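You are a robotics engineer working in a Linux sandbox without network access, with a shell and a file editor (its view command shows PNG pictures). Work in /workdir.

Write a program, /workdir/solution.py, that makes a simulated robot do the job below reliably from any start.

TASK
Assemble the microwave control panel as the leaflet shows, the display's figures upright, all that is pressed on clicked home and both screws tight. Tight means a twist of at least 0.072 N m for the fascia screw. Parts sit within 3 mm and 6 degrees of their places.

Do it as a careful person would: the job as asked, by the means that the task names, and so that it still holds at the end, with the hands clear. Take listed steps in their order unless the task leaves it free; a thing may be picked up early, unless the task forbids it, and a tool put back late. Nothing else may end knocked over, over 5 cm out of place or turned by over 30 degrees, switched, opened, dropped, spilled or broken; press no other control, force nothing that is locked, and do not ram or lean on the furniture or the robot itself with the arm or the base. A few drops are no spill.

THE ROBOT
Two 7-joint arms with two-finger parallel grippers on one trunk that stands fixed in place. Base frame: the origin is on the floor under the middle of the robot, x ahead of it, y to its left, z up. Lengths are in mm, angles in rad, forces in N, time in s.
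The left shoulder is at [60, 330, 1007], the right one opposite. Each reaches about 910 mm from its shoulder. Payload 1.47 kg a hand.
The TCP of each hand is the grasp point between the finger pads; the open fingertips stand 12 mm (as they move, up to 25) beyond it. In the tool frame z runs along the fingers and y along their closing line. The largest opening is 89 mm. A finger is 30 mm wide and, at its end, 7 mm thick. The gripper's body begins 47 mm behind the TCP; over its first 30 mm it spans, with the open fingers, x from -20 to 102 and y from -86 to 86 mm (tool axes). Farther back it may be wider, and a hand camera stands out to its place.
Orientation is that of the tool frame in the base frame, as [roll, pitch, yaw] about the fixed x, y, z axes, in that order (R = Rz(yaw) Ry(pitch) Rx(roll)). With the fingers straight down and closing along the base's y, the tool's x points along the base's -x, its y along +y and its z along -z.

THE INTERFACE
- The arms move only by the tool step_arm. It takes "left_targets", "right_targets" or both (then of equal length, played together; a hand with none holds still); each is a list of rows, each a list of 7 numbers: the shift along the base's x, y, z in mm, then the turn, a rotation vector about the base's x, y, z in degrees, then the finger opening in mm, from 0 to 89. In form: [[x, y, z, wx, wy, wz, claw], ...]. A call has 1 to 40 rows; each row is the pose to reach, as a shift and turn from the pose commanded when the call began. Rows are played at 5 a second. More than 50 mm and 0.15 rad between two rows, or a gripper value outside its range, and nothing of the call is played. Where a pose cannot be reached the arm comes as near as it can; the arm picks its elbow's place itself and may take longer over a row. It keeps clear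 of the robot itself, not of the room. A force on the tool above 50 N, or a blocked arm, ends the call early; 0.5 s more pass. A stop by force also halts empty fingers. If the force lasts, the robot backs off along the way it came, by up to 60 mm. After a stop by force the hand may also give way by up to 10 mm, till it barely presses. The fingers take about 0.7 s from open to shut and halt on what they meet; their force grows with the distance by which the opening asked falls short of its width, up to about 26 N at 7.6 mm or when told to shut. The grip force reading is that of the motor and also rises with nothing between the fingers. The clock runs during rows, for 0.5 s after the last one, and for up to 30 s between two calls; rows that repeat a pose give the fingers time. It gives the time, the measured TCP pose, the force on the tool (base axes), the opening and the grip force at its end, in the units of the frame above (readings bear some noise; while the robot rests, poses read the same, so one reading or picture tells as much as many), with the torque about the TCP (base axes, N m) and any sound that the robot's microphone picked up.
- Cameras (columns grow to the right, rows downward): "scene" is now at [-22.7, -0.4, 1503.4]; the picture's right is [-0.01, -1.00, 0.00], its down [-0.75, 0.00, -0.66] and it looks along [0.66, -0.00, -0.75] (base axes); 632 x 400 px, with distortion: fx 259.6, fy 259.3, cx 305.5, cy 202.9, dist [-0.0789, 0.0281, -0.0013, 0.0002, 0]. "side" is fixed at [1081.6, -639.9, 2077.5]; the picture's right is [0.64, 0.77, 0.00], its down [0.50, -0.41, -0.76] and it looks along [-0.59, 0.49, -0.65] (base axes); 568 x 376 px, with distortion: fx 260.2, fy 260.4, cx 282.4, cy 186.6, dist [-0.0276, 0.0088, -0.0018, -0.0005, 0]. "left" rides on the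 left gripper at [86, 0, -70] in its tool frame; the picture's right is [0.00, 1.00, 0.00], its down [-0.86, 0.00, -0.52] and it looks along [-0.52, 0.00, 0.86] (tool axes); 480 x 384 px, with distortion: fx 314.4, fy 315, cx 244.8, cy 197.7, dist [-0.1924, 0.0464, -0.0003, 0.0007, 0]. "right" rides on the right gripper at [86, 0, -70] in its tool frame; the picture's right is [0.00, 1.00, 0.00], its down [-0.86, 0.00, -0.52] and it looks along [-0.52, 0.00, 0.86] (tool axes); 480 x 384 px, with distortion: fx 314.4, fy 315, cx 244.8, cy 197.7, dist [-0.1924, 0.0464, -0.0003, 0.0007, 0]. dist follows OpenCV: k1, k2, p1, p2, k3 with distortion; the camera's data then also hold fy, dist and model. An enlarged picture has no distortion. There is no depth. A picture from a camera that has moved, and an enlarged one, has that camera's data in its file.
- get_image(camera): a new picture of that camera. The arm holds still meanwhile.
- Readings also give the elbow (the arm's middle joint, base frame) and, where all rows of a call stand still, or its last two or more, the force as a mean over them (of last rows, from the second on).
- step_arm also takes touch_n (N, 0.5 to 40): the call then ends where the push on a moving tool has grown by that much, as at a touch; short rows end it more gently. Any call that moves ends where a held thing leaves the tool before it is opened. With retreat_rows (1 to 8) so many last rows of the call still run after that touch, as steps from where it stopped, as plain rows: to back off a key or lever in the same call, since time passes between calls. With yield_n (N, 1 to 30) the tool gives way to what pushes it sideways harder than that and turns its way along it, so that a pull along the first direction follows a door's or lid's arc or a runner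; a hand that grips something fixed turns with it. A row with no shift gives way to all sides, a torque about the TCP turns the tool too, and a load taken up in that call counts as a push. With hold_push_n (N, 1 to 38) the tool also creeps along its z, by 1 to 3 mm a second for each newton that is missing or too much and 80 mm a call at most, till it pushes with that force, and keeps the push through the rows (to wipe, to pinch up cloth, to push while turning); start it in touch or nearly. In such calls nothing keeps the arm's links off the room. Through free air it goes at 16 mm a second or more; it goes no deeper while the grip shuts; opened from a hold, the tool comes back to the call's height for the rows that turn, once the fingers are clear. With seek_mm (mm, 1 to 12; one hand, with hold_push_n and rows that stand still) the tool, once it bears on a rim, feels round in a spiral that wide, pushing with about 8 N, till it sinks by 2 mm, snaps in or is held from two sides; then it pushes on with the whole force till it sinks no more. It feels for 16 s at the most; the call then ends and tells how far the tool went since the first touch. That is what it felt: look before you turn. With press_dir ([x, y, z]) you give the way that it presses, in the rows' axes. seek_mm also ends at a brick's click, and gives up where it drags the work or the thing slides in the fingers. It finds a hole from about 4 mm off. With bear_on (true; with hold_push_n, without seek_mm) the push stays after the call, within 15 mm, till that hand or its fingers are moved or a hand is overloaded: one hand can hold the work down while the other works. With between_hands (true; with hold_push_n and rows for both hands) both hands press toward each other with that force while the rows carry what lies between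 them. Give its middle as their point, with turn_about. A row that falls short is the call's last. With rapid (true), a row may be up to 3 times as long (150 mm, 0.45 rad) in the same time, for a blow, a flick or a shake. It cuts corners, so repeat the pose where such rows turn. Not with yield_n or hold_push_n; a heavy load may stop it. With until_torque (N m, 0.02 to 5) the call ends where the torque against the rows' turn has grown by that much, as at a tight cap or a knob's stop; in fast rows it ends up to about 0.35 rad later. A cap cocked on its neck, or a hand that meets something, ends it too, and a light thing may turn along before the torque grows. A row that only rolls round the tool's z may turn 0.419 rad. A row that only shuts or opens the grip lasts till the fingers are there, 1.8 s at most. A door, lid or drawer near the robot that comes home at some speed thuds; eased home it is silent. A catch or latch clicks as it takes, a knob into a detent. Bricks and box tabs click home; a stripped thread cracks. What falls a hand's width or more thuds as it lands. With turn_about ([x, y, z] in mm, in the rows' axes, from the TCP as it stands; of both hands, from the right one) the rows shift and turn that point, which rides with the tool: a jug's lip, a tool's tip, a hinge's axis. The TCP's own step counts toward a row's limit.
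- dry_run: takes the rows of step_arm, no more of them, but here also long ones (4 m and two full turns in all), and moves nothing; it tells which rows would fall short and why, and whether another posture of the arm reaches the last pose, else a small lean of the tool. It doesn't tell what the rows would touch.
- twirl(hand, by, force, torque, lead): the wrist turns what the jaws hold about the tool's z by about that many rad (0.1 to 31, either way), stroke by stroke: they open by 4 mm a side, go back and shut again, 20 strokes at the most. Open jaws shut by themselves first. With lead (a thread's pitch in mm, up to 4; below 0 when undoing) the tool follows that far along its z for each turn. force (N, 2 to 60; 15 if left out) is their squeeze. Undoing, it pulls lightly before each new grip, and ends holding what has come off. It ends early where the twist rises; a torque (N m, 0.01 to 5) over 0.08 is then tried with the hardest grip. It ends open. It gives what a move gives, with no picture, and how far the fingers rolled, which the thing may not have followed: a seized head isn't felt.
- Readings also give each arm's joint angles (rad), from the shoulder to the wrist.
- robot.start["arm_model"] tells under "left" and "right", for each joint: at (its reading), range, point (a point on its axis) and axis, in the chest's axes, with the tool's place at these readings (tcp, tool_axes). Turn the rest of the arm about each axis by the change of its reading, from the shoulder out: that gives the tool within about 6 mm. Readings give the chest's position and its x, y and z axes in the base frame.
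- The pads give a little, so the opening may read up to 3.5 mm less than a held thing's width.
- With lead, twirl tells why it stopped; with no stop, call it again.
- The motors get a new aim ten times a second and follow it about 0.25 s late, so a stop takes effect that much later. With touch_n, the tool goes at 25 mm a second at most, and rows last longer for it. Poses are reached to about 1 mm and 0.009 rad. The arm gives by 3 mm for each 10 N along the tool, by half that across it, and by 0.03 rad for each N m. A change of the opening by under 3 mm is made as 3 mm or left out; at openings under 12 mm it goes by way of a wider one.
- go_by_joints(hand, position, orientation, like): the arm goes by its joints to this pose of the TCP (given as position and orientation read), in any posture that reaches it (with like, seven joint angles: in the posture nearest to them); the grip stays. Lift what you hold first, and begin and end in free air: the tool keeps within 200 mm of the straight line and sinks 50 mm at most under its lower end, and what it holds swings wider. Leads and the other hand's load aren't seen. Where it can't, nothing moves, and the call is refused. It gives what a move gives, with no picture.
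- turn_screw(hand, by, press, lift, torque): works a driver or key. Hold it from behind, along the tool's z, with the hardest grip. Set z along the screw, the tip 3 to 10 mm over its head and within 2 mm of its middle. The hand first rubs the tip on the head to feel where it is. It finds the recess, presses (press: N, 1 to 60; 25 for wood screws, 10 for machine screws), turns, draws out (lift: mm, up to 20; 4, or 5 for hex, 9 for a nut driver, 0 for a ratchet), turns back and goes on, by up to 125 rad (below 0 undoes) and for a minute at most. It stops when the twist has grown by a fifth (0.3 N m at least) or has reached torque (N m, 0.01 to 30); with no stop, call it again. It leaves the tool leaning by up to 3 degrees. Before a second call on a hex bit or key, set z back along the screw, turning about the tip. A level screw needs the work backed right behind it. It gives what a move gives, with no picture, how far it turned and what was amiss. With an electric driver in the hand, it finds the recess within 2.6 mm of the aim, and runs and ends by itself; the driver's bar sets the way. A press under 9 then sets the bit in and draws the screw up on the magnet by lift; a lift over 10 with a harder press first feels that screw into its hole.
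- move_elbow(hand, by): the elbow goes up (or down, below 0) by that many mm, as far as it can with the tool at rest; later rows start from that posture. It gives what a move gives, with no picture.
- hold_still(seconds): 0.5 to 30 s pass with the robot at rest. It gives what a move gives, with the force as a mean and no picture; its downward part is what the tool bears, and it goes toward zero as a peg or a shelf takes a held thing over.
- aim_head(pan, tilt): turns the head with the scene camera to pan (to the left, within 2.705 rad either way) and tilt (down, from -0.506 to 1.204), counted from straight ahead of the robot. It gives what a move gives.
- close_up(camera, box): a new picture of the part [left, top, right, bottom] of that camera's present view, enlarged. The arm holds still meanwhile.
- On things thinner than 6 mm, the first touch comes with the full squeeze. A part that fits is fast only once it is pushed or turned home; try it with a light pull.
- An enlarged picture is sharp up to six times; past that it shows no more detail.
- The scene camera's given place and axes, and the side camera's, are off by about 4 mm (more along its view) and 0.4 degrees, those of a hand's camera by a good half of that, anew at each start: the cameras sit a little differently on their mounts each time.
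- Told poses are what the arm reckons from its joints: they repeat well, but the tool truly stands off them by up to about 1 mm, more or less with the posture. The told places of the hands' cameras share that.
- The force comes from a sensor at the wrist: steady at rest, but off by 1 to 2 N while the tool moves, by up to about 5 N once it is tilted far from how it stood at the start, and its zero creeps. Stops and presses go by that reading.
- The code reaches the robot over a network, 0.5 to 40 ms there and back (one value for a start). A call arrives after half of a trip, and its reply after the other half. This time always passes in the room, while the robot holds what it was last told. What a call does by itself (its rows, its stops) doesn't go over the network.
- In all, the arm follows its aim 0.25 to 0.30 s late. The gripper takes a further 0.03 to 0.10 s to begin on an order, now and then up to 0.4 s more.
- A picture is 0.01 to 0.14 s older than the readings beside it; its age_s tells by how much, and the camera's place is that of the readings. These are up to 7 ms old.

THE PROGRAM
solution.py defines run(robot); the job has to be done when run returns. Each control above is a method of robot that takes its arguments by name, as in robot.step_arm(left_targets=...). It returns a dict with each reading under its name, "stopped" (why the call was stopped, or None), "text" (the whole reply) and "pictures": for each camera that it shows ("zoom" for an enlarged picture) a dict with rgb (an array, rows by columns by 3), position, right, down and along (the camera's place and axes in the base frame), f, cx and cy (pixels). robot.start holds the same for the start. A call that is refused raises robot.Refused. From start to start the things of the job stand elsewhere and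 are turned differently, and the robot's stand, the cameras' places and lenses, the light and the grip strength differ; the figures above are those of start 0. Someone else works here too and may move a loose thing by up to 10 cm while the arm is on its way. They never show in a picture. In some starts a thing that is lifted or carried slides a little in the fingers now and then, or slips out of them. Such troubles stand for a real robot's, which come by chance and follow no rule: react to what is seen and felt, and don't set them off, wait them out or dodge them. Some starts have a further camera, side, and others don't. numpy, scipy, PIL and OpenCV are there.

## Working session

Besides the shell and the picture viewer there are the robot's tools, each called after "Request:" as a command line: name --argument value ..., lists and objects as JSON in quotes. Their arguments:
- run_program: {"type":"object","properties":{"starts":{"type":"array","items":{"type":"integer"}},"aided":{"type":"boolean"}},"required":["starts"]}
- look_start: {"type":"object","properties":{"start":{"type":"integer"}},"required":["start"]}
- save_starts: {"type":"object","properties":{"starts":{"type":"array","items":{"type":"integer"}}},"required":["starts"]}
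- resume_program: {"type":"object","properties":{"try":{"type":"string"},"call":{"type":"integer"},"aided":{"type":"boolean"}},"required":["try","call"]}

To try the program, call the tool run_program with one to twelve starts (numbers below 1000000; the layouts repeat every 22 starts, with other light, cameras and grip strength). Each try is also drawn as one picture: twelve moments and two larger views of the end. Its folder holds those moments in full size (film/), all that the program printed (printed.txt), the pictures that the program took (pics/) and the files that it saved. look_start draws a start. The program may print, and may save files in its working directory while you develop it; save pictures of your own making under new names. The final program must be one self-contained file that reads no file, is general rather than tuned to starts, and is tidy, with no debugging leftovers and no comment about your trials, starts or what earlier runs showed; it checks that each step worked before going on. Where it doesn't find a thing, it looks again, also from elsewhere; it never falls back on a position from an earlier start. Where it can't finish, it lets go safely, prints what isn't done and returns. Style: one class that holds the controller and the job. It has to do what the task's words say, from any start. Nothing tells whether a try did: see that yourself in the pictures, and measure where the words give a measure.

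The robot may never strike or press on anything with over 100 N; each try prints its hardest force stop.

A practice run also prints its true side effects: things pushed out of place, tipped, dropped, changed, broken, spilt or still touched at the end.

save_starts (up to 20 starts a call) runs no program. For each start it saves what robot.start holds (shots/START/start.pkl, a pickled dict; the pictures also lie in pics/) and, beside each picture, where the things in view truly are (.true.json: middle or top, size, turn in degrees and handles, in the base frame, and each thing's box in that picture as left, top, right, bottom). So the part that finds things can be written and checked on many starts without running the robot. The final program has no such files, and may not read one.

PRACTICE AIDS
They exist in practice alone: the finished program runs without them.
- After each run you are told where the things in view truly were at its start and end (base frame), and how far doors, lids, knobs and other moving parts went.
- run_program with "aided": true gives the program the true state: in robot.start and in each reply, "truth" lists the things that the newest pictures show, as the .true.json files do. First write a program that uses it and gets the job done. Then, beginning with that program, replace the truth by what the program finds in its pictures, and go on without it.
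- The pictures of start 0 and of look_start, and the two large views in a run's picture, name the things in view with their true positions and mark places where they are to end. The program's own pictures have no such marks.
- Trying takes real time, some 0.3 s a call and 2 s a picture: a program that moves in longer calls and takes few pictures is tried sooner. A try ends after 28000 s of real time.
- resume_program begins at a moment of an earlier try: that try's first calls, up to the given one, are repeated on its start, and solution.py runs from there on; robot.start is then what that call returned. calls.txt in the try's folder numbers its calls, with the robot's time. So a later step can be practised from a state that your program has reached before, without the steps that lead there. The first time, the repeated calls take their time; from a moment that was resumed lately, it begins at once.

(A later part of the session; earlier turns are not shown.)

```bash
cd /workdir; sed -n 1,460p solution.py
```

```text
"""Assembles the microwave control panel with two arms and their hand cameras.

Lengths are in mm, angles in degrees and poses are 4 x 4 matrices. A part's frame lies in the middle
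of its underside, with u along it, v across it and z up.
"""
from contextlib import suppress
from itertools import product
from types import SimpleNamespace

import cv2
import numpy as np
from numpy.linalg import inv, norm
from scipy.optimize import linear_sum_assignment
from scipy.spatial.transform import Rotation


def shift(x=0.0, y=0.0, z=0.0):
    return motion([x, y, z, 0, 0, 0])


def spin(x=0.0, y=0.0, z=0.0):
    return motion([0, 0, 0, x, y, z])


def motion(six):
    """The pose of a shift and a rotation vector."""
    pose = np.eye(4)
    pose[:3, :3] = cv2.Rodrigues(np.radians(np.array(six[3:], float)))[0]
    pose[:3, 3] = six[:3]
    return pose


def change(start, end):
    """The shift and the rotation vector that lead from one pose to another."""
    turn = Rotation.from_matrix(end[:3, :3] @ start[:3, :3].T).as_rotvec(degrees=True)
    return np.r_[end[:3, 3] - start[:3, 3], turn]


def moved(pose, six):
    """The pose, shifted and turned about its own origin."""
    result = spin(*six[3:]) @ pose
    result[:3, 3] = pose[:3, 3] + six[:3]
    return result


def carry(pose, points):
    return np.asarray(points, float) @ pose[:3, :3].T + pose[:3, 3]


def best(results):
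    """The one of several (thing, quality) pairs with the highest quality."""
    return max(results, key=lambda result: result[1])


def lie_of(pose):
    """The one of the ways to lie on the table that a pose comes nearest to."""
    return max(LIES, key=lambda lie: lie[2, :3] @ pose[2, :3])


def placed(shape, u, v, z):
    return [(a + u, b + v, c, d, low + z, high + z) for a, b, c, d, low, high in shape]


# A shape lists blocks as (u, v, half length, half width, bottom, top). A block without a width is
# round, and one without a height is a mark or a hole in a surface.
ENDS = (-1, 1)
STEMS = (-14, 12, 38, 64, 90)
PEGS = [(138 * end, 14, 2.1, 0, 16.3, 22.9) for end in ENDS]
SHAPES = {
    "housing": [(0, 0, 176, 36, 3.3, 10.6)]
    + [(158 * end, 0, 8.45, 24.5, 11.7, 35.8) for end in ENDS]
    + [(158 * end, 0, 6.45, 22.5, 38.9, 38.9) for end in ENDS]
    + [(158 * end, 0, 2.15, 0, 38.9, 38.9) for end in ENDS]
    + PEGS,
    "board": [(0, 0, 146, 22, 0, 1.6), (-12.1, 8.5, 12.9, 10.45, 2.2, 19)]
    + [(138 * end, 14, 2.3, 0, 1.6, 1.6) for end in ENDS]
    + [(126 * end, 0, 5.8, 5.8, 1.6, 9.4) for end in ENDS]
    + [(126 * end, 0, 3, 0, 9.9, 33.2) for end in ENDS]
    + [(u, -12, 4.8, 4.8, 1.6, 6.3) for u in STEMS]
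    + [(u, -12, 2.5, 0, 6.8, 32.3) for u in STEMS]
    + [(u, 11, 5.2, 1.75, 3.2, 6.75) for u in (30, 68)]
    + [(-70, 0, 15.3, 1.75, 3.6, 7.65), (103, 12, 2.2, 0, 2.4, 6.7)],
    "fascia": [(0, 0, 170, 28, 0, 29.7), (-70, 0, 29.2, 13.2, 29.7, 29.7)]
    + [(158 * end, 0, 2.7, 0, 29.7, 29.7) for end in ENDS]
    + [(126 * end, 0, 4.15, 0, 29.7, 29.7) for end in ENDS]
    + [(u, -12, 3.65, 0, 29.7, 29.7) for u in STEMS]
    + [(u, 11.1, 8, 1.55, 29.7, 29.7) for u in STEMS],
    "display": [(0, 0, 27.9, 11.9, 0, 22.6)],
    "relay": [(0, 0, 9.9, 6.9, 0, 16.5)],
    "buzzer": [(0, 0, 6.9, 0, 0, 13.5), (0, 0, 1.2, 0, 13.5, 13.5)],
    "knob": [(0, 0, 14.8, 0, 0, 16.4), (0, 0, 12.45, 0, 16.6, 16.6)],
    "button": [(0, 0, 7.65, 0, 0, 11.45)],
    "screw": [(0, 0, 4.4, 0, 14, 16.8), (0, 0, 2.5, 0, 1.5, 14)],
    "screw's core": [(0, 0, 4.4, 0, 14, 17.2), (0, 0, 2.1, 0, 0.5, 14)],
    "block": [(0, 0, 35, 16, 0, 16)],
}
SOCKETS = {"display": (16.9, 3), "relay": (6.4, 2.9), "buzzer": (3.4, 0), "knob": (4.1, 0), "button": (3.4, 0)}

# Colours as (brightness, red over green, blue over green): logarithms, relative to the table's.
PALETTE = [
    ("table", 0, 0, 0), ("table", -0.22, 0, 0), ("dark", -0.6, -0.16, 0), ("dark", -1.1, -0.03, 0),
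    ("grey", 0.05, -0.2, 0), ("white", 0.6, -0.19, 0), ("wood", 0, 0.04, -0.37),
    ("orange", -0.15, 0.38, -0.7), ("orange", 0.1, 0.27, -0.35), ("yellow", 0.2, -0.05, -0.85),
    ("red", -0.15, 0.6, -0.03), ("green", -0.35, -0.65, -0.42), ("blue", -0.1, -0.43, 0.38),
    ("mint", -0.2, -0.55, -0.05), ("violet", -0.3, 0, 0.35),
]
TONE = np.float32([[0.1, 1, 0], [0.1, -1, -1], [0.1, 0, 1]])
BUTTONS = ("blue", "yellow", "white", "red", "green")


def kind(shape, colours, side, *, handles=(0,), floor=3.0, stands=0.0, symmetry=360, push=8, within=3.0):
    """A kind of part: on which side it is looked for first, which blocks the fingers may take and how far
    above a block's foot they end, how high it stands, the turn that leaves it the same, and the
    push that has to bring it within some height of its seat."""
    return dict(shape=SHAPES[shape], colours=colours, side=side, handles=[SHAPES[shape][i] for i in handles],
                floor=floor, stands=stands, symmetry=symmetry, push=push, within=within, socket=SOCKETS.get(shape))


KINDS = {
    "housing": kind("housing", ("dark",), 0),
    "board": kind("board", ("green", "mint", "yellow"), 0, handles=(1, 13), floor=5.5, stands=10, push=4, within=2),
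    "fascia": kind("fascia", ("grey", "white"), 0),
    "block": kind("block", ("wood",), -1, symmetry=180),
    "screw": kind("screw", ("grey", "white", "dark"), -1, floor=-3.2, stands=8, symmetry=15, push=4),
    "display": kind("display", ("dark", "grey", "white", "mint"), 1, push=16),
    "relay": kind("relay", ("orange",), 1, symmetry=180),
    "buzzer": kind("buzzer", ("dark", "grey"), 1, symmetry=15),
    "knob": kind("knob", ("dark", "grey", "white"), 1, symmetry=15, within=5),
    **{colour + " button": kind("button", (colour,), -1, symmetry=15, within=4) for colour in BUTTONS},
}


def new_part(name):
    return SimpleNamespace(name=name, pose=None, hints=[], support=[], slack=FLAT, **KINDS[name])


# Where the parts belong, in the housing's frame.
BOARD_SEAT = (0, 0, 16)
BOARD_PARTS = {(-70, 0, 17.6): "display", (103, 12, 17.6): "buzzer", (30, 11, 17.6): "relay", (68, 11, 17.6): "relay"}
FASCIA_SEAT = (0, 0, 12)
FASCIA_TOP = 41.7
PANEL_HULL = SHAPES["housing"][:1] + placed(SHAPES["fascia"][:1], *FASCIA_SEAT)
SCREW_SEATS = {"left": (-158, 0, 32.3), "right": (158, 0, 32.3)}
BUTTON_SEATS = [(u, -12, 43) for u in STEMS]
KNOB_SEATS = [(126 * end, 0, 43.7) for end in ENDS]
BLOCK_HOLES = (-18, 18)
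SCREW_TURNS = 7
TIGHT = 0.085

SIDE = {"left": 1, "right": -1}
OTHER = {"left": "right", "right": "left"}
DOWN = [0, 0, -1]
TABLE = 740.0
CRUISE = 885.0
REACH = 640.0
FINGERS_DOWN = spin(z=90) @ spin(x=180)
LOOKING_DOWN = spin(y=-36) @ spin(x=180)
EITHER_WAY = (spin(), spin(z=180))
LIES = (spin(), spin(x=90), spin(x=90) @ spin(z=90), spin(x=180), spin(x=80))
UPRIGHT, ON_SIDE, ON_END, ON_TOP, ON_RIM = LIES
FALLEN_SCREW = shift(z=4.6) @ ON_RIM @ shift(z=-15.4)
LOOKOUTS = [("left", 570, 320), ("left", 570, 30), ("right", 570, -250),
            ("right", 640, -60), ("left", 660, 220), ("right", 660, -330), ("left", 520, 420)]
MAP = np.stack(np.meshgrid(np.arange(440, 1000, 2.0), np.arange(-640, 640, 2.0), indexing="ij"), -1)
FLAT = (20, 20, 2, 0, 0, 20)
ON_TABLE = (20, 20, 0, 0, 0, 20)
ASLANT = (20, 20, 6, 6, 2, 20)
NUDGE = (2, 2, 1, 0, 0, 1)
LENS_SLACK = np.array([2.5, 2.5, 4, 0.25, 0.25, 0.25, 0.005])
FOUND, FAINT = 0.45, 0.25
TRIES = 6


class PanelAssembler:
    """The robot's controller and the job. A step that did not work raises RuntimeError."""

    def __init__(self, robot):
        self.robot, self.state = robot, dict(robot.start)
        self.troubles = (RuntimeError, ValueError, cv2.error, robot.Refused)
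        self.aim = {hand: self.pose(hand) for hand in SIDE}
        self.claw = {hand: min(89.0, self.state[hand + "_opening"]) for hand in SIDE}
        self.optics = {hand: robot.start["pictures"][hand] for hand in SIDE}
        self.mount = {}
        for hand, picture in self.optics.items():
            camera = shift(*picture["position"])
            camera[:3, :3] = Rotation.from_matrix(
                np.c_[picture["right"], picture["down"], picture["along"]]).as_matrix()
            self.mount[hand] = inv(self.aim[hand]) @ camera
        self.lens = {hand: np.zeros(7) for hand in SIDE}
        self.held = {}
        self.filled = set()
        self.fallen = set()
        self.failures = 0
        self.clicked = False
        self.at_rest = True
        self.panel = new_part("housing")
        self.names = {BOARD_SEAT: "board", **BOARD_PARTS, **dict.fromkeys(SCREW_SEATS.values(), "screw"),
                      **dict.fromkeys(KNOB_SEATS, "knob")}

    # Moving

    def call(self, control, **arguments):
        reply = getattr(self.robot, control)(**arguments)
        self.state.update(reply)
        self.at_rest = control in ("hold_still", "close_up")
        self.clicked |= any(sound in str(reply.get("heard")) for sound in ("snap", "click"))
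        return reply

    def pose(self, hand):
        pose = shift(*self.state[hand + "_position"])
        pose[:3, :3] = Rotation.from_euler("xyz", self.state[hand + "_orientation"]).as_matrix()
        return pose

    def force(self, hand):
        return np.array(self.state[hand + "_ft_force"], float)

    def play(self, paths, **options):
        """Plays a list of poses for each hand and returns why it stopped early, if it did."""
        rows = {hand + "_targets": [[*change(self.aim[hand], pose).tolist(), float(self.claw[hand])] for pose in path]
                for hand, path in paths.items()}
        stopped = self.call("step_arm", **rows, **options)["stopped"]
        pressing = "hold_push_n" in options
        for hand, path in paths.items():
            if len(paths) == 1 and not pressing and norm(change(path[-1], self.pose(hand))[:3]) > 8:
                stopped = stopped or "the hand fell short"
            self.aim[hand] = self.pose(hand) if stopped or pressing else path[-1]
        if self.held and "left the tool" in str(stopped):
            raise RuntimeError("the part slipped out of the fingers")
        return stopped

    @staticmethod
    def way(start, end, step, count=1):
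        """Poses on the straight way between two, at most a step apart."""
        six = change(start, end)
        count = max(count, int(np.ceil(max(norm(six[:3]) / step, norm(six[3:]) / 8))))
        return [moved(start, six * index / count) for index in range(1, count + 1)]

    def glide(self, hand, goal, step=30, **options):
        return self.play({hand: self.way(self.aim[hand], goal, step)}, **options)

    def rise(self, hand, height, step=15):
        self.glide(hand, shift(z=height) @ self.aim[hand], step)

    def grip(self, hand, opening):
        if opening != self.claw[hand]:
            self.claw[hand] = opening
            self.play({hand: [self.aim[hand]] * 2})
        return self.state[hand + "_opening"]

    def roll(self, hand, centre, angle):
        """Rolls the hand about its own axis to an angle from the centre pose."""
        now = inv(centre) @ self.aim[hand]
        angles = np.linspace(np.degrees(np.arctan2(now[1, 0], now[0, 0])), angle, 10)
        self.play({hand: [centre @ spin(z=angle) for angle in angles]})

    def downward(self, hand):
        """The way to press for a straight push: somewhat inward, as the loaded arm bends outward."""
        inward = (60, 330 * SIDE[hand]) - self.aim[hand][:2, 3]
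        return [*(0.35 * inward / norm(inward)).tolist(), -1]

    def push(self, hand, force):
        """Presses what is held down with this force, giving way sideways, and eases off again."""
        for newtons in (force, 2)[:1 + (force > 5)]:
            self.play({hand: [self.aim[hand]] * 10}, hold_push_n=newtons, press_dir=DOWN, yield_n=1)

    def press(self, hand):
        """Presses straight down, harder and harder till something clicks, and eases off again."""
        free = self.force(hand)
        for newtons in (14, 20, 26, 32, 37, 37):
            relief = shift(*(self.force(hand) - free)[:2] / 6)
            self.play({hand: [relief @ self.aim[hand]] * 8}, hold_push_n=newtons, press_dir=self.downward(hand))
            if self.clicked:
                break
        self.play({hand: [self.aim[hand]] * 8}, hold_push_n=2, press_dir=self.downward(hand))

    @staticmethod
    def stretch(hand, pose):
        """How far the wrist's centre is from the shoulder with the tool at this pose."""
        arm = carry(pose, (0, 0, -247)) - (60, 330 * SIDE[hand], 1007)
        along = arm @ pose[:3, 2]
        return np.hypot(along, norm(arm - along * pose[:3, 2]) - 76)

    @staticmethod
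    def twist(hand, pose):
        """How far the hand's camera is turned from facing away from the shoulder."""
        arm = complex(pose[0, 3] - 60, pose[1, 3] - 330 * SIDE[hand])
        return np.angle(complex(-pose[1, 1], pose[0, 1]) / arm, deg=True)

    def reachable(self, hand, pose):
        return abs(self.twist(hand, pose)) < 125 and all(
            self.stretch(hand, shift(z=height) @ pose) < REACH for height in (0, 45))

    def overhead(self, hand, pose):
        """The pose raised to a height fit for travel, and drawn in as far as the arm needs."""
        pose = shift(z=max(0, CRUISE - pose[2, 3])) @ pose
        while self.stretch(hand, pose) > REACH:
            inward = (60, 330 * SIDE[hand]) - pose[:2, 3]
            pose = shift(*4 * inward / norm(inward)) @ pose
        return pose

    def posture(self, hand, goal):
        """Joint angles that reach the pose with the elbow up."""
        model = self.robot.start["arm_model"][hand]
        limits = np.array(model["range"]) + (0.12, -0.12)
        home = shift(*model["tcp"])
        home[:3, :3] = Rotation.from_matrix(np.array(model["tool_axes"]).T).as_matrix()
        bearing = np.arctan2(goal[1, 3] - 330 * SIDE[hand], goal[0, 3] - 60)
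        angles = np.array([-SIDE[hand] * bearing, 0.5, 0, 1.5, 0, 1.0, SIDE[hand] * np.radians(self.twist(hand, goal))])
        for _ in range(60):
            link, points, axes = shift(*self.state["chest position"]), [], []
            for point, axis, turn in zip(np.array(model["point"]), np.array(model["axis"]), angles - model["at"]):
                points.append(carry(link, point)), axes.append(link[:3, :3] @ axis)
                link = link @ shift(*point) @ spin(*np.degrees(turn) * axis) @ shift(*-point)
            error = change(link @ home, goal) * (1, 1, 1, 3.5, 3.5, 3.5)
            if norm(error) < 0.1:
                break
            slopes = np.c_[np.cross(axes, carry(link, home[:3, 3]) - points), 200 * np.array(axes)].T
            step = slopes.T @ np.linalg.solve(slopes @ slopes.T + 25 * np.eye(6), error)
            angles = np.clip(angles + step * min(1, 0.3 / abs(step).max()), *limits.T)
        return angles.tolist()

    def leap(self, hand, goal):
        """Moves the arm by its joints, through free air."""
        stopped = self.call("go_by_joints", hand=hand, position=goal[:3, 3].tolist(), like=self.posture(hand, goal),
                            orientation=Rotation.from_matrix(goal[:3, :3]).as_euler("xyz").tolist())["stopped"]
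        self.aim[hand] = self.pose(hand) if stopped else goal
        if stopped:
            raise RuntimeError(f"the {hand} arm stopped on its way: {stopped}")

    def swing(self, hand, goal):
        """Takes the hand to the place over the goal, high above everything on the table."""
        if self.aim[hand][2, 3] < CRUISE - 5:
            self.glide(hand, self.overhead(hand, self.aim[hand]))
        goal = self.overhead(hand, goal)
        if abs(change(self.aim[hand], goal)).max() > 0.1:
            try:
                self.leap(hand, goal)
            except self.robot.Refused:
                self.leap(hand, shift(520, 200 * SIDE[hand], 950) @ spin(x=180))
                self.leap(hand, goal)

    def park(self, hand):
        self.swing(hand, shift(430, 480 * SIDE[hand], 1000) @ spin(x=180))

    def travel(self, hand, goal):
        self.park(OTHER[hand])
        self.swing(hand, goal)

    # Seeing

    def look(self, hand, focus=None, radius=None):
        """A picture without distortion of a ball around the focus, or of all that the camera sees."""
        if not self.at_rest:
            self.call("hold_still", seconds=0.5)
        optics, lens = self.optics[hand], self.lens[hand]
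        size = np.array(optics["rgb"].shape[1::-1], float)
        middle = half = size / 2
        if focus is not None:
            local = carry(inv(self.pose(hand) @ self.mount[hand]), focus)
            slope = local[:2] / local[2]
            bend = 1 + optics["dist"][0] * (slope @ slope) + optics["dist"][1] * (slope @ slope) ** 2
            half = size * np.clip(radius * optics["f"] / local[2] / size[1], 1 / 12, 1 / 2)
            middle = np.clip(optics["f"] * bend * slope + (optics["cx"], optics["cy"]), half, size - half)
        box = np.r_[middle - half, middle + half].tolist()
        picture = self.call("close_up", camera=hand, box=box)["pictures"]["zoom"]
        image = picture["rgb"].astype(np.float32)
        image *= 140 / np.percentile(image.mean(2), 90)
        tool, gap = self.pose(hand), self.state[hand + "_opening"] / 2
        blockers = [([(0, (gap + 7) * end, 15, 7, -47, self.fingertips(2 * gap)) for end in ENDS], tool)]
        if hand in self.held:
            blockers.append((self.held[hand].shape, tool @ self.held[hand].in_hand))
        return SimpleNamespace(image=cv2.GaussianBlur(image, (0, 0), 0.5 if half[0] > 150 else 1.0), tool=tool,
                               camera=tool @ self.mount[hand] @ motion(lens[:6]), f=picture["f"] * (1 + lens[6]),
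                               centre=np.array([picture["cx"], picture["cy"]]), blockers=blockers, jolt=np.zeros(3))

    def facing(self, hand, focus, distance, axes):
        """The pose with these axes from which the hand's camera looks at the focus."""
        camera = axes @ self.mount[hand]
        return shift(*(focus - distance * camera[:3, 2] - camera[:3, 3])) @ axes

    @staticmethod
    def project(view, camera, points):
        local = carry(inv(camera), points)
        return local[..., :2] / np.maximum(local[..., 2:], 1) * view.f + view.centre

    @staticmethod
    def sample(image, pixels):
        pixels = pixels.astype(np.float32)
        return cv2.remap(image, pixels[..., 0], pixels[..., 1], cv2.INTER_LINEAR)

    @staticmethod
    def outline(shape, eye):
        """Points on the edges of a shape as seen from the eye, and the edges' directions."""
        lines, rows = [], []
        for u, v, length, width, low, high in shape:
            if width:
                posts = [(u + i * length, v + j * width) for i, j in ((1, 1), (-1, 1), (-1, -1), (1, -1))]
                lines += [((*posts[i - 1], z), (*posts[i], z)) for i in range(4) for z in {low, high}]
            else:
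                angle = np.linspace(0, 2 * np.pi, int(10 + 3 * length), endpoint=False)
                cos, sin = np.cos(angle), np.sin(angle)
                rows += [np.c_[u + length * cos, v + length * sin, z + 0 * cos, -sin, cos, 0 * cos]
                         for z in {low, high}]
                way = complex(eye[0] - u, eye[1] - v)
                flanks = np.angle(way) + np.arccos(min(1, length / abs(way))) * np.array(ENDS)
                posts = np.c_[u + length * np.cos(flanks), v + length * np.sin(flanks)]
            lines += [((*post, low), (*post, high)) for post in posts if high - low > 3]
        for start, end in np.array(lines, float):
            size = norm(end - start)
            steps = np.linspace(0, 1, int(3 + size / (1.5 + size / 100)))[1:-1, None]
            rows.append(np.c_[start + steps * (end - start), (end - start) / size + 0 * steps])
        return np.hsplit(np.vstack(rows), 2)

    @staticmethod
    def hidden(shape, points, eye, give=0.12):
        """Which points the shape hides from the eye."""
        ray = eye - points + 1e-7
        result = np.zeros(len(points), bool)
        for u, v, length, width, low, high in shape:
            if high == low:
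                continue
            first = ((u - length + give, v - (width or length) + give, low + give) - points) / ray
            second = ((u + length - give, v + (width or length) - give, high - give) - points) / ray
            near, far = np.minimum(first, second).max(1), np.maximum(first, second).min(1)
            if not width:
                offset, flat = points[:, :2] - (u, v), (ray[:, :2] ** 2).sum(1)
                middle = -(offset * ray[:, :2]).sum(1) / flat
                half = middle ** 2 - ((offset ** 2).sum(1) - (length - give) ** 2) / flat
                half = np.sqrt(np.maximum(half, 0))
                near, far = np.maximum(near, middle - half), np.minimum(far, middle + half)
            result |= (far > np.maximum(near, 0)) & (near < 1)
        return result

    def visible(self, view, shape, pose):
        """The camera in the part's frame, and the edge points that it sees with their directions."""
        camera = inv(pose) @ view.camera
        eye = camera[:3, 3]
        points, along = self.outline(shape, eye)
        pixels = self.project(view, camera, points)
        across = np.cross(along, points - eye)
        keep = (pixels > 8).all(1) & (pixels < np.array(view.image.shape[1::-1]) - 8).all(1)
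        keep &= norm(across, axis=1) > 0.25 * norm(points - eye, axis=1)
        keep[keep] = ~self.hidden(shape, points[keep], eye)
        for blocker, place in view.blockers:
            local = inv(place) @ pose
            keep[keep] = ~self.hidden(blocker, carry(local, points[keep]), carry(local, eye), -1)
        return camera, points[keep], along[keep], across[keep] / norm(across[keep], axis=1)[:, None]

    def search(self, shape, pose, views, span, twist):
        """Shifts and turns the pose over a grid till the shape's edges lie best on the pictures'."""
        step = max(0.75, span / 10)
        steps = np.arange(-round(span / step), round(span / step) + 1) * step
        lie = lie_of(pose)
        offsets = carry(inv(lie), list(product(steps, steps, [0])))
        seen = [(view, *self.visible(view, shape, pose)) for view in views]
        cloud = np.vstack([entry[2] for entry in seen])
        if len(cloud) < 12:
            return pose
        pivot = cloud.mean(0)
        count = int(np.radians(twist) * norm(cloud - pivot, axis=1).max() / (1.5 * step))
```

Request:
run_program --starts '[55,56,57,58,59,60,61,62,63,64,65]' --aided false

```text
start 55: the program ran to its end; ended at 1394 s after 942 calls; force stops 0; side effects: none; picture: runs/099_start55/film.png
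truly, at the start (base frame, mm): panel housing middle [632.0, 78.0, 759.0], turned -94.0 degrees; panel circuit board middle [731.0, 55.0, 768.0], turned -88.0 degrees; panel fascia middle [855.0, 30.0, 755.0], turned -100.0 degrees; display module middle [545.0, 259.0, 751.0], turned -74.0 degrees; plug-in relay middle [727.0, 315.0, 748.0], turned -116.0 degrees; plug-in relay middle [640.0, 287.0, 748.0], turned -115.0 degrees; buzzer middle [605.0, 410.0, 747.0], turned -124.0 degrees; blue panel button middle [607.0, -140.0, 746.0], turned -60.0 degrees; yellow panel button middle [551.0, -61.0, 746.0], turned -61.0 degrees; white panel button middle [668.0, -306.0, 746.0], turned -112.0 degrees; red panel button middle [557.0, -151.0, 746.0], turned -80.0 degrees; green panel button middle [650.0, -238.0, 746.0], turned -115.0 degrees; panel knob middle [801.0, 313.0, 748.0], turned -94.0 degrees; panel knob middle [749.0, 364.0, 748.0], turned -101.0 degrees; fascia screw middle [715.0, -230.0, 757.0], turned -85.0 degrees; fascia screw middle [718.0, -266.0, 757.0], turned -85.0 degrees
truly, at the end (base frame, mm): panel housing middle [632.0, 79.0, 759.0], turned -94.0 degrees; panel circuit board middle [632.0, 79.0, 774.0], turned -94.0 degrees; panel fascia middle [632.0, 79.0, 767.0], turned -94.0 degrees; display module middle [637.0, 148.0, 769.0], turned -94.0 degrees; plug-in relay middle [638.0, 10.0, 767.0], turned -94.0 degrees; plug-in relay middle [641.0, 48.0, 767.0], turned -94.0 degrees; buzzer middle [637.0, -25.0, 765.0], turned -130.0 degrees; blue panel button middle [621.0, 93.0, 789.0], turned -34.0 degrees; yellow panel button middle [619.0, 67.0, 789.0], turned -21.0 degrees; white panel button middle [617.0, 42.0, 789.0], turned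 -41.0 degrees; red panel button middle [616.0, 16.0, 789.0], turned -26.0 degrees; green panel button middle [614.0, -10.0, 789.0], turned -58.0 degrees; panel knob middle [623.0, -47.0, 792.0], turned 27.0 degrees; panel knob middle [641.0, 204.0, 792.0], turned -105.0 degrees; fascia screw middle [644.0, 236.0, 777.0], turned -109.0 degrees; fascia screw middle [621.0, -79.0, 777.0], turned -110.0 degrees
Try 1 to click knob 2 on failed: the left arm stopped on its way: stopped (left hand): the held thing left the tool; the commanded pose is now the measured one.
The panel is assembled.

start 56: the program ran to its end; ended at 1211 s after 815 calls; force stops 0; side effects: none; picture: runs/099_start56/film.png
truly, at the start (base frame, mm): panel housing middle [637.0, 59.0, 759.0], turned -93.0 degrees; panel circuit board middle [747.0, 68.0, 768.0], turned -87.0 degrees; panel fascia middle [862.0, 84.0, 755.0], turned -87.0 degrees; display module middle [607.0, 334.0, 751.0], turned -103.0 degrees; plug-in relay middle [562.0, 171.0, 748.0], turned -68.0 degrees; plug-in relay middle [643.0, 275.0, 748.0], turned -62.0 degrees; buzzer middle [763.0, 308.0, 747.0], turned -76.0 degrees; blue panel button middle [691.0, -273.0, 746.0], turned -99.0 degrees; yellow panel button middle [539.0, -201.0, 746.0], turned -60.0 degrees; white panel button middle [552.0, -258.0, 746.0], turned -102.0 degrees; red panel button middle [665.0, -206.0, 746.0], turned -90.0 degrees; green panel button middle [624.0, -157.0, 746.0], turned -123.0 degrees; panel knob middle [726.0, 262.0, 748.0], turned -74.0 degrees; panel knob middle [781.0, 375.0, 748.0], turned -109.0 degrees; fascia screw middle [741.0, -165.0, 757.0], turned -68.0 degrees; fascia screw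 middle [755.0, -198.0, 757.0], turned -68.0 degrees
truly, at the end (base frame, mm): panel housing middle [636.0, 60.0, 759.0], turned -93.0 degrees; panel circuit board middle [636.0, 60.0, 774.0], turned -93.0 degrees; panel fascia middle [636.0, 59.0, 767.0], turned -93.0 degrees; display module middle [640.0, 130.0, 769.0], turned -94.0 degrees; plug-in relay middle [645.0, 29.0, 767.0], turned -94.0 degrees; plug-in relay middle [643.0, -9.0, 767.0], turned -93.0 degrees; buzzer middle [642.0, -44.0, 765.0], turned -64.0 degrees; blue panel button middle [625.0, 74.0, 789.0], turned -57.0 degrees; yellow panel button middle [623.0, 48.0, 789.0], turned -3.0 degrees; white panel button middle [622.0, 22.0, 789.0], turned -45.0 degrees; red panel button middle [620.0, -4.0, 789.0], turned -33.0 degrees; green panel button middle [618.0, -30.0, 789.0], turned -67.0 degrees; panel knob middle [643.0, 185.0, 792.0], turned -78.0 degrees; panel knob middle [628.0, -66.0, 792.0], turned -157.0 degrees; fascia screw middle [627.0, -98.0, 777.0], turned -74.0 degrees; fascia screw middle [645.0, 217.0, 777.0], turned -61.0 degrees
The panel is assembled.

start 57: the program ran to its end; ended at 1255 s after 840 calls; force stops 0; side effects: none; picture: runs/099_start57/film.png
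truly, at the start (base frame, mm): panel housing middle [620.0, 48.0, 759.0], turned -96.0 degrees; panel circuit board middle [732.0, 14.0, 768.0], turned -86.0 degrees; panel fascia middle [812.0, 47.0, 755.0], turned -91.0 degrees; display module middle [594.0, 326.0, 751.0], turned -102.0 degrees; plug-in relay middle [663.0, 261.0, 748.0], turned -88.0 degrees; plug-in relay middle [643.0, 380.0, 748.0], turned -112.0 degrees; buzzer middle [661.0, 438.0, 747.0], turned -124.0 degrees; blue panel button middle [526.0, -161.0, 746.0], turned -98.0 degrees; yellow panel button middle [620.0, -186.0, 746.0], turned -72.0 degrees; white panel button middle [580.0, -300.0, 746.0], turned -72.0 degrees; red panel button middle [532.0, -70.0, 746.0], turned -94.0 degrees; green panel button middle [661.0, -189.0, 746.0], turned -80.0 degrees; panel knob middle [706.0, 321.0, 748.0], turned -104.0 degrees; panel knob middle [800.0, 298.0, 748.0], turned -87.0 degrees; fascia screw middle [753.0, -208.0, 757.0], turned -123.0 degrees; fascia screw block middle [763.0, -192.0, 748.0], turned -123.0 degrees
truly, at the end (base frame, mm): panel housing middle [620.0, 49.0, 759.0], turned -96.0 degrees; panel circuit board middle [620.0, 50.0, 774.0], turned -96.0 degrees; panel fascia middle [620.0, 50.0, 767.0], turned -96.0 degrees; display module middle [627.0, 119.0, 769.0], turned -97.0 degrees; plug-in relay middle [623.0, -19.0, 767.0], turned -96.0 degrees; plug-in relay middle [627.0, 19.0, 767.0], turned -96.0 degrees; buzzer middle [620.0, -54.0, 765.0], turned -130.0 degrees; blue panel button middle [609.0, 65.0, 789.0], turned -74.0 degrees; yellow panel button middle [606.0, 39.0, 789.0], turned -18.0 degrees; white panel button middle [604.0, 13.0, 789.0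], turned -5.0 degrees; red panel button middle [601.0, -13.0, 789.0], turned -55.0 degrees; green panel button middle [598.0, -39.0, 789.0], turned -27.0 degrees; panel knob middle [633.0, 175.0, 792.0], turned -109.0 degrees; panel knob middle [606.0, -76.0, 792.0], turned -138.0 degrees; fascia screw middle [603.0, -108.0, 777.0], turned -142.0 degrees; purple screwdriver middle [702.0, -383.0, 755.0], turned -16.0 degrees
Try 1 to click button 1 on failed: the fingers did not get the blue button.
The panel is assembled.

start 58: the program ran to its end; ended at 1229 s after 814 calls; force stops 0; side effects: none; picture: runs/099_start58/film.png
truly, at the start (base frame, mm): panel housing middle [606.0, 14.0, 759.0], turned -101.0 degrees; panel circuit board middle [730.0, -7.0, 768.0], turned -97.0 degrees; panel fascia middle [827.0, -21.0, 755.0], turned -95.0 degrees; display module middle [537.0, 282.0, 751.0], turned -121.0 degrees; plug-in relay middle [770.0, 232.0, 748.0], turned -87.0 degrees; plug-in relay middle [623.0, 337.0, 748.0], turned -66.0 degrees; buzzer middle [676.0, 358.0, 747.0], turned -125.0 degrees; blue panel button middle [554.0, -218.0, 746.0], turned -95.0 degrees; yellow panel button middle [624.0, -203.0, 746.0], turned -95.0 degrees; white panel button middle [568.0, -287.0, 746.0], turned -68.0 degrees; red panel button middle [696.0, -216.0, 746.0], turned -85.0 degrees; green panel button middle [653.0, -242.0, 746.0], turned -72.0 degrees; panel knob middle [730.0, 227.0, 748.0], turned -96.0 degrees; panel knob middle [662.0, 232.0, 748.0], turned -66.0 degrees; fascia screw middle [750.0, -192.0, 757.0], turned -90.0 degrees; fascia screw middle [750.0, -228.0, 757.0], turned -90.0 degrees
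truly, at the end (base frame, mm): panel housing middle [606.0, 15.0, 759.0], turned -101.0 degrees; panel circuit board middle [605.0, 15.0, 774.0], turned -101.0 degrees; panel fascia middle [605.0, 15.0, 767.0], turned -101.0 degrees; display module middle [618.0, 84.0, 770.0], turned -101.0 degrees; plug-in relay middle [604.0, -54.0, 767.0], turned -101.0 degrees; plug-in relay middle [611.0, -16.0, 767.0], turned -101.0 degrees; buzzer middle [598.0, -88.0, 765.0], turned -120.0 degrees; white panel button middle [587.0, -20.0, 789.0], turned -4.0 degrees; red panel button middle [582.0, -46.0, 789.0], turned -36.0 degrees; green panel button middle [577.0, -71.0, 789.0], turned -21.0 degrees; panel knob middle [582.0, -109.0, 792.0], turned -136.0 degrees; panel knob middle [629.0, 139.0, 792.0], turned -62.0 degrees; fascia screw middle [577.0, -140.0, 777.0], turned -116.0 degrees
The panel is assembled.

start 59: the program ran to its end; ended at 1236 s after 834 calls; force stops 0; side effects: none; picture: runs/099_start59/film.png
truly, at the start (base frame, mm): panel housing middle [608.0, 29.0, 759.0], turned -103.0 degrees; panel circuit board middle [758.0, 6.0, 768.0], turned -90.0 degrees; panel fascia middle [847.0, 67.0, 755.0], turned -85.0 degrees; display module middle [588.0, 342.0, 751.0], turned -109.0 degrees; plug-in relay middle [704.0, 245.0, 748.0], turned -79.0 degrees; plug-in relay middle [699.0, 355.0, 748.0], turned -59.0 degrees; buzzer middle [756.0, 369.0, 747.0], turned -115.0 degrees; blue panel button middle [568.0, -221.0, 746.0], turned -93.0 degrees; yellow panel button middle [603.0, -206.0, 746.0], turned -67.0 degrees; white panel button middle [517.0, -199.0, 746.0], turned -83.0 degrees; red panel button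 middle [640.0, -188.0, 746.0], turned -109.0 degrees; green panel button middle [528.0, -253.0, 746.0], turned -128.0 degrees; panel knob middle [755.0, 225.0, 748.0], turned -75.0 degrees; panel knob middle [821.0, 315.0, 748.0], turned -86.0 degrees; fascia screw middle [734.0, -199.0, 757.0], turned -116.0 degrees; fascia screw middle [718.0, -231.0, 757.0], turned -116.0 degrees
truly, at the end (base frame, mm): panel housing middle [608.0, 30.0, 759.0], turned -104.0 degrees; panel circuit board middle [608.0, 30.0, 774.0], turned -104.0 degrees; panel fascia middle [608.0, 29.0, 767.0], turned -104.0 degrees; display module middle [624.0, 98.0, 769.0], turned -104.0 degrees; plug-in relay middle [603.0, -39.0, 767.0], turned -104.0 degrees; plug-in relay middle [611.0, -2.0, 767.0], turned -104.0 degrees; buzzer middle [595.0, -73.0, 765.0], turned -74.0 degrees; yellow panel button middle [593.0, 21.0, 789.0], turned -20.0 degrees; white panel button middle [587.0, -4.0, 789.0], turned -21.0 degrees; red panel button middle [581.0, -30.0, 789.0], turned -63.0 degrees; green panel button middle [575.0, -55.0, 789.0], turned -81.0 degrees; panel knob middle [578.0, -93.0, 792.0], turned -118.0 degrees; panel knob middle [638.0, 152.0, 792.0], turned -99.0 degrees; fascia screw middle [571.0, -124.0, 777.0], turned -132.0 degrees; fascia screw middle [645.0, 183.0, 777.0], turned -101.0 degrees
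Try 1 to click a buzzer on failed: it is not where it was seen.
The panel is assembled.

start 60: the program ran to its end; ended at 1458 s after 1019 calls; force stops 0; side effects: none; picture: runs/099_start60/film.png
truly, at the start (base frame, mm): panel housing middle [605.0, 22.0, 759.0], turned -98.0 degrees; panel circuit board middle [720.0, 94.0, 768.0], turned -90.0 degrees; panel fascia middle [823.0, -22.0, 755.0], turned -87.0 degrees; display module middle [605.0, 311.0, 751.0], turned -105.0 degrees; plug-in relay middle [776.0, 247.0, 748.0], turned -79.0 degrees; plug-in relay middle [716.0, 330.0, 748.0], turned -97.0 degrees; buzzer middle [723.0, 417.0, 747.0], turned -73.0 degrees; blue panel button middle [778.0, -245.0, 746.0], turned -107.0 degrees; yellow panel button middle [521.0, -108.0, 746.0], turned -74.0 degrees; white panel button middle [665.0, -329.0, 746.0], turned -114.0 degrees; red panel button middle [568.0, -196.0, 746.0], turned -101.0 degrees; green panel button middle [524.0, -193.0, 746.0], turned -111.0 degrees; panel knob middle [648.0, 238.0, 748.0], turned -101.0 degrees; panel knob middle [813.0, 379.0, 748.0], turned -82.0 degrees; fascia screw middle [739.0, -149.0, 757.0], turned -117.0 degrees; fascia screw middle [723.0, -181.0, 757.0], turned -117.0 degrees
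truly, at the end (base frame, mm): panel housing middle [605.0, 22.0, 759.0], turned -98.0 degrees; panel circuit board middle [605.0, 23.0, 774.0], turned -98.0 degrees; panel fascia middle [605.0, 23.0, 767.0], turned -98.0 degrees; display module middle [614.0, 92.0, 769.0], turned -98.0 degrees; plug-in relay middle [607.0, -46.0, 767.0], turned -98.0 degrees; plug-in relay middle [612.0, -8.0, 767.0], turned -98.0 degrees; blue panel button middle [595.0, 38.0, 789.0], turned -70.0 degrees; yellow panel button middle [591.0, 12.0, 789.0], turned -20.0 degrees; white panel button middle [588.0, -13.0, 789.0], turned -47.0 degrees; red panel button middle [584.0, -39.0, 789.0], turned -53.0 degrees; green panel button middle [581.0, -65.0, 789.0], turned -59.0 degrees; panel knob middle [621.0, 148.0, 792.0], turned -87.0 degrees; panel knob middle [588.0, -102.0, 792.0], turned -117.0 degrees; fascia screw middle [584.0, -134.0, 777.0], turned -143.0 degrees; fascia screw middle [626.0, 179.0, 777.0], turned -125.0 degrees
Try 1 to click a buzzer on failed: the part slipped out of the fingers.
Try 2 to click a buzzer on failed: the buzzer is nowhere to be seen.
Try 1 to click a relay on failed: it is not where it was seen.
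The panel is assembled.

start 61: the program ran to its end; ended at 1270 s after 851 calls; force stops 0; side effects: none; picture: runs/099_start61/film.png
truly, at the start (base frame, mm): panel housing middle [601.0, 34.0, 759.0], turned -79.0 degrees; panel circuit board middle [732.0, 78.0, 768.0], turned -96.0 degrees; panel fascia middle [822.0, 81.0, 755.0], turned -92.0 degrees; display module middle [614.0, 340.0, 751.0], turned -125.0 degrees; plug-in relay middle [682.0, 265.0, 748.0], turned -101.0 degrees; plug-in relay middle [616.0, 242.0, 748.0], turned -87.0 degrees; buzzer middle [559.0, 348.0, 747.0], turned -58.0 degrees; blue panel button middle [711.0, -161.0, 746.0], turned -117.0 degrees; yellow panel button middle [554.0, -172.0, 746.0], turned -55.0 degrees; white panel button middle [741.0, -262.0, 746.0], turned -129.0 degrees; red panel button middle [606.0, -187.0, 746.0], turned -62.0 degrees; green panel button middle [631.0, -279.0, 746.0], turned -122.0 degrees; panel knob middle [773.0, 298.0, 748.0], turned -76.0 degrees; panel knob middle [841.0, 379.0, 748.0], turned -123.0 degrees; fascia screw middle [759.0, -178.0, 757.0], turned -87.0 degrees; fascia screw middle [760.0, -214.0, 757.0], turned -87.0 degrees
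truly, at the end (base frame, mm): panel housing middle [602.0, 38.0, 759.0], turned -78.0 degrees; panel circuit board middle [601.0, 38.0, 774.0], turned -78.0 degrees; panel fascia middle [602.0, 38.0, 767.0], turned -79.0 degrees; display module middle [587.0, 107.0, 769.0], turned -78.0 degrees; plug-in relay middle [626.0, -26.0, 767.0], turned -78.0 degrees; plug-in relay middle [618.0, 11.0, 767.0], turned -78.0 degrees; buzzer middle [634.0, -60.0, 765.0], turned -23.0 degrees; blue panel button middle [587.0, 50.0, 789.0], turned -89.0 degrees; yellow panel button middle [592.0, 24.0, 789.0], turned -74.0 degrees; white panel button middle [597.0, -1.0, 789.0], turned -42.0 degrees; red panel button middle [602.0, -27.0, 789.0], turned 9.0 degrees; green panel button middle [608.0, -52.0, 789.0], turned -37.0 degrees; panel knob middle [576.0, 162.0, 792.0], turned -110.0 degrees; panel knob middle [627.0, -85.0, 792.0], turned -157.0 degrees; fascia screw middle [634.0, -117.0, 777.0], turned -109.0 degrees; fascia screw middle [570.0, 193.0, 777.0], turned -78.0 degrees
Try 1 to click a buzzer on failed: it is not where it was seen.
The panel is assembled.

start 62: the program ran to its end; ended at 1185 s after 803 calls; force stops 0; side effects: none; picture: runs/099_start62/film.png
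truly, at the start (base frame, mm): panel housing middle [607.0, 73.0, 759.0], turned -88.0 degrees; panel circuit board middle [735.0, 40.0, 768.0], turned -85.0 degrees; panel fascia middle [851.0, -31.0, 755.0], turned -96.0 degrees; display module middle [647.0, 335.0, 751.0], turned -98.0 degrees; plug-in relay middle [678.0, 215.0, 748.0], turned -104.0 degrees; plug-in relay middle [589.0, 378.0, 748.0], turned -81.0 degrees; buzzer middle [689.0, 317.0, 747.0], turned -55.0 degrees; blue panel button middle [725.0, -239.0, 746.0], turned -108.0 degrees; yellow panel button middle [551.0, -140.0, 746.0], turned -72.0 degrees; white panel button middle [558.0, -254.0, 746.0], turned -76.0 degrees; red panel button middle [679.0, -193.0, 746.0], turned -110.0 degrees; green panel button middle [685.0, -140.0, 746.0], turned -77.0 degrees; panel knob middle [875.0, 233.0, 748.0], turned -100.0 degrees; panel knob middle [734.0, 337.0, 748.0], turned -88.0 degrees; fascia screw middle [739.0, -147.0, 757.0], turned -62.0 degrees; fascia screw middle [756.0, -179.0, 757.0], turned -62.0 degrees
truly, at the end (base frame, mm): panel housing middle [608.0, 75.0, 759.0], turned -88.0 degrees; panel circuit board middle [608.0, 75.0, 774.0], turned -88.0 degrees; panel fascia middle [608.0, 75.0, 767.0], turned -88.0 degrees; display module middle [605.0, 145.0, 769.0], turned -88.0 degrees; plug-in relay middle [621.0, 7.0, 767.0], turned -88.0 degrees; plug-in relay middle [620.0, 45.0, 767.0], turned -88.0 degrees; buzzer middle [624.0, -28.0, 765.0], turned -38.0 degrees; blue panel button middle [595.0, 88.0, 789.0], turned -91.0 degrees; yellow panel button middle [596.0, 62.0, 789.0], turned -9.0 degrees; white panel button middle [597.0, 37.0, 789.0], turned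 -14.0 degrees; red panel button middle [598.0, 11.0, 789.0], turned -48.0 degrees; green panel button middle [599.0, -15.0, 789.0], turned -15.0 degrees; panel knob middle [612.0, -51.0, 792.0], turned -128.0 degrees; panel knob middle [603.0, 201.0, 792.0], turned -85.0 degrees; fascia screw middle [614.0, -83.0, 777.0], turned -90.0 degrees; purple screwdriver middle [614.0, -394.0, 755.0], turned -5.0 degrees
The panel is assembled.

start 63: the program ran to its end; ended at 1208 s after 815 calls; force stops 0; side effects: none; picture: runs/099_start63/film.png
truly, at the start (base frame, mm): panel housing middle [602.0, 35.0, 759.0], turned -84.0 degrees; panel circuit board middle [715.0, 9.0, 768.0], turned -82.0 degrees; panel fascia middle [811.0, 80.0, 755.0], turned -90.0 degrees; display module middle [581.0, 267.0, 751.0], turned -94.0 degrees; plug-in relay middle [726.0, 221.0, 748.0], turned -53.0 degrees; plug-in relay middle [719.0, 286.0, 748.0], turned -82.0 degrees; buzzer middle [804.0, 374.0, 747.0], turned -120.0 degrees; blue panel button middle [571.0, -274.0, 746.0], turned -110.0 degrees; yellow panel button middle [548.0, -184.0, 746.0], turned -119.0 degrees; white panel button middle [626.0, -174.0, 746.0], turned -123.0 degrees; red panel button middle [650.0, -235.0, 746.0], turned -90.0 degrees; green panel button middle [678.0, -204.0, 746.0], turned -99.0 degrees; panel knob middle [771.0, 289.0, 748.0], turned -108.0 degrees; panel knob middle [641.0, 420.0, 748.0], turned -120.0 degrees; fascia screw middle [723.0, -179.0, 757.0], turned -84.0 degrees; fascia screw middle [727.0, -215.0, 757.0], turned -84.0 degrees
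truly, at the end (base frame, mm): panel housing middle [601.0, 36.0, 759.0], turned -84.0 degrees; panel circuit board middle [601.0, 36.0, 774.0], turned -84.0 degrees; panel fascia middle [601.0, 36.0, 767.0], turned -84.0 degrees; display module middle [593.0, 105.0, 769.0], turned -84.0 degrees; plug-in relay middle [615.0, 7.0, 767.0], turned -84.0 degrees; plug-in relay middle [619.0, -31.0, 767.0], turned -84.0 degrees; buzzer middle [624.0, -65.0, 765.0], turned -98.0 degrees; white panel button middle [593.0, -3.0, 789.0], turned -58.0 degrees; red panel button middle [596.0, -29.0, 789.0], turned -24.0 degrees; green panel button middle [599.0, -55.0, 789.0], turned -32.0 degrees; panel knob middle [615.0, -89.0, 792.0], turned -147.0 degrees; panel knob middle [587.0, 161.0, 792.0], turned -173.0 degrees; fascia screw middle [619.0, -122.0, 777.0], turned -97.0 degrees; purple screwdriver middle [737.0, -328.0, 755.0], turned 24.0 degrees
The panel is assembled.

start 64: the program ran to its end; ended at 1596 s after 884 calls; force stops 0; side effects: none; picture: runs/099_start64/film.png
truly, at the start (base frame, mm): panel housing middle [600.0, 36.0, 759.0], turned -79.0 degrees; panel circuit board middle [739.0, 58.0, 768.0], turned -98.0 degrees; panel fascia middle [836.0, 84.0, 755.0], turned -94.0 degrees; display module middle [638.0, 307.0, 751.0], turned -109.0 degrees; plug-in relay middle [741.0, 240.0, 748.0], turned -69.0 degrees; plug-in relay middle [574.0, 271.0, 748.0], turned -80.0 degrees; buzzer middle [722.0, 398.0, 747.0], turned -114.0 degrees; blue panel button middle [696.0, -129.0, 746.0], turned -87.0 degrees; yellow panel button middle [738.0, -131.0, 746.0], turned -94.0 degrees; white panel button middle [707.0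, -289.0, 746.0], turned -115.0 degrees; red panel button middle [614.0, -208.0, 746.0], turned -94.0 degrees; green panel button middle [616.0, -255.0, 746.0], turned -90.0 degrees; panel knob middle [709.0, 326.0, 748.0], turned -56.0 degrees; panel knob middle [783.0, 292.0, 748.0], turned -57.0 degrees; fascia screw middle [729.0, -189.0, 757.0], turned -120.0 degrees; fascia screw middle [711.0, -220.0, 757.0], turned -120.0 degrees
truly, at the end (base frame, mm): panel housing middle [594.0, 52.0, 759.0], turned -80.0 degrees; panel circuit board middle [595.0, 53.0, 774.0], turned -80.0 degrees; panel fascia middle [594.0, 53.0, 767.0], turned -80.0 degrees; display module middle [583.0, 121.0, 769.0], turned -80.0 degrees; plug-in relay middle [617.0, -13.0, 767.0], turned -80.0 degrees; plug-in relay middle [611.0, 25.0, 767.0], turned -80.0 degrees; buzzer middle [624.0, -47.0, 765.0], turned -89.0 degrees; blue panel button middle [696.0, -129.0, 746.0], turned -87.0 degrees; yellow panel button middle [585.0, 39.0, 789.0], turned -74.0 degrees; white panel button middle [536.0, -36.0, 746.0], turned -57.0 degrees; red panel button middle [614.0, -208.0, 746.0], turned -94.0 degrees; green panel button middle [616.0, -255.0, 746.0], turned -90.0 degrees; panel knob middle [709.0, 326.0, 748.0], turned -56.0 degrees; panel knob middle [783.0, 292.0, 748.0], turned -57.0 degrees; fascia screw middle [567.0, 208.0, 777.0], turned -126.0 degrees; fascia screw middle [622.0, -103.0, 777.0], turned -137.0 degrees
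Try 1 to click button 2 on failed: the fingers did not get the white button.
Try 2 to click button 2 on failed: the white button does not go into its seat.
Try 3 to click button 2 on failed: the white button does not go into its seat.
Try 4 to click button 2 on failed: the white button does not go into its seat.
Try 5 to click button 2 on failed: the white button does not go into its seat.
Try 6 to click button 2 on failed: the white button does not go into its seat.
Not done: click button 2 on, click button 3 on, click button 4 on, click button 5 on, click knob 1 on, click knob 2 on.

start 65: the program ran to its end; ended at 1218 s after 818 calls; force stops 0; side effects: none; picture: runs/099_start65/film.png
truly, at the start (base frame, mm): panel housing middle [612.0, 23.0, 759.0], turned -83.0 degrees; panel circuit board middle [728.0, 53.0, 768.0], turned -96.0 degrees; panel fascia middle [823.0, 66.0, 755.0], turned -89.0 degrees; display module middle [581.0, 326.0, 751.0], turned -119.0 degrees; plug-in relay middle [667.0, 255.0, 748.0], turned -100.0 degrees; plug-in relay middle [715.0, 346.0, 748.0], turned -52.0 degrees; buzzer middle [640.0, 292.0, 747.0], turned -93.0 degrees; blue panel button middle [700.0, -123.0, 746.0], turned -78.0 degrees; yellow panel button middle [622.0, -204.0, 746.0], turned -111.0 degrees; white panel button middle [518.0, -322.0, 746.0], turned -90.0 degrees; red panel button middle [554.0, -223.0, 746.0], turned -68.0 degrees; green panel button middle [700.0, -286.0, 746.0], turned -70.0 degrees; panel knob middle [664.0, 340.0, 748.0], turned -59.0 degrees; panel knob middle [824.0, 368.0, 748.0], turned -75.0 degrees; fascia screw middle [713.0, -179.0, 757.0], turned -67.0 degrees; fascia screw middle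 [727.0, -212.0, 757.0], turned -67.0 degrees
truly, at the end (base frame, mm): panel housing middle [612.0, 23.0, 759.0], turned -83.0 degrees; panel circuit board middle [612.0, 23.0, 774.0], turned -84.0 degrees; panel fascia middle [612.0, 22.0, 767.0], turned -84.0 degrees; display module middle [604.0, 93.0, 769.0], turned -84.0 degrees; plug-in relay middle [626.0, -5.0, 767.0], turned -83.0 degrees; plug-in relay middle [630.0, -43.0, 767.0], turned -84.0 degrees; buzzer middle [635.0, -78.0, 765.0], turned -41.0 degrees; blue panel button middle [598.0, 36.0, 789.0], turned -57.0 degrees; yellow panel button middle [601.0, 10.0, 789.0], turned -44.0 degrees; white panel button middle [604.0, -16.0, 789.0], turned -9.0 degrees; red panel button middle [607.0, -42.0, 789.0], turned 4.0 degrees; green panel button middle [610.0, -68.0, 789.0], turned 12.0 degrees; panel knob middle [597.0, 148.0, 792.0], turned -98.0 degrees; panel knob middle [626.0, -102.0, 792.0], turned -117.0 degrees; fascia screw middle [630.0, -134.0, 777.0], turned -62.0 degrees; fascia screw middle [594.0, 180.0, 777.0], turned -82.0 degrees
The panel is assembled.
```

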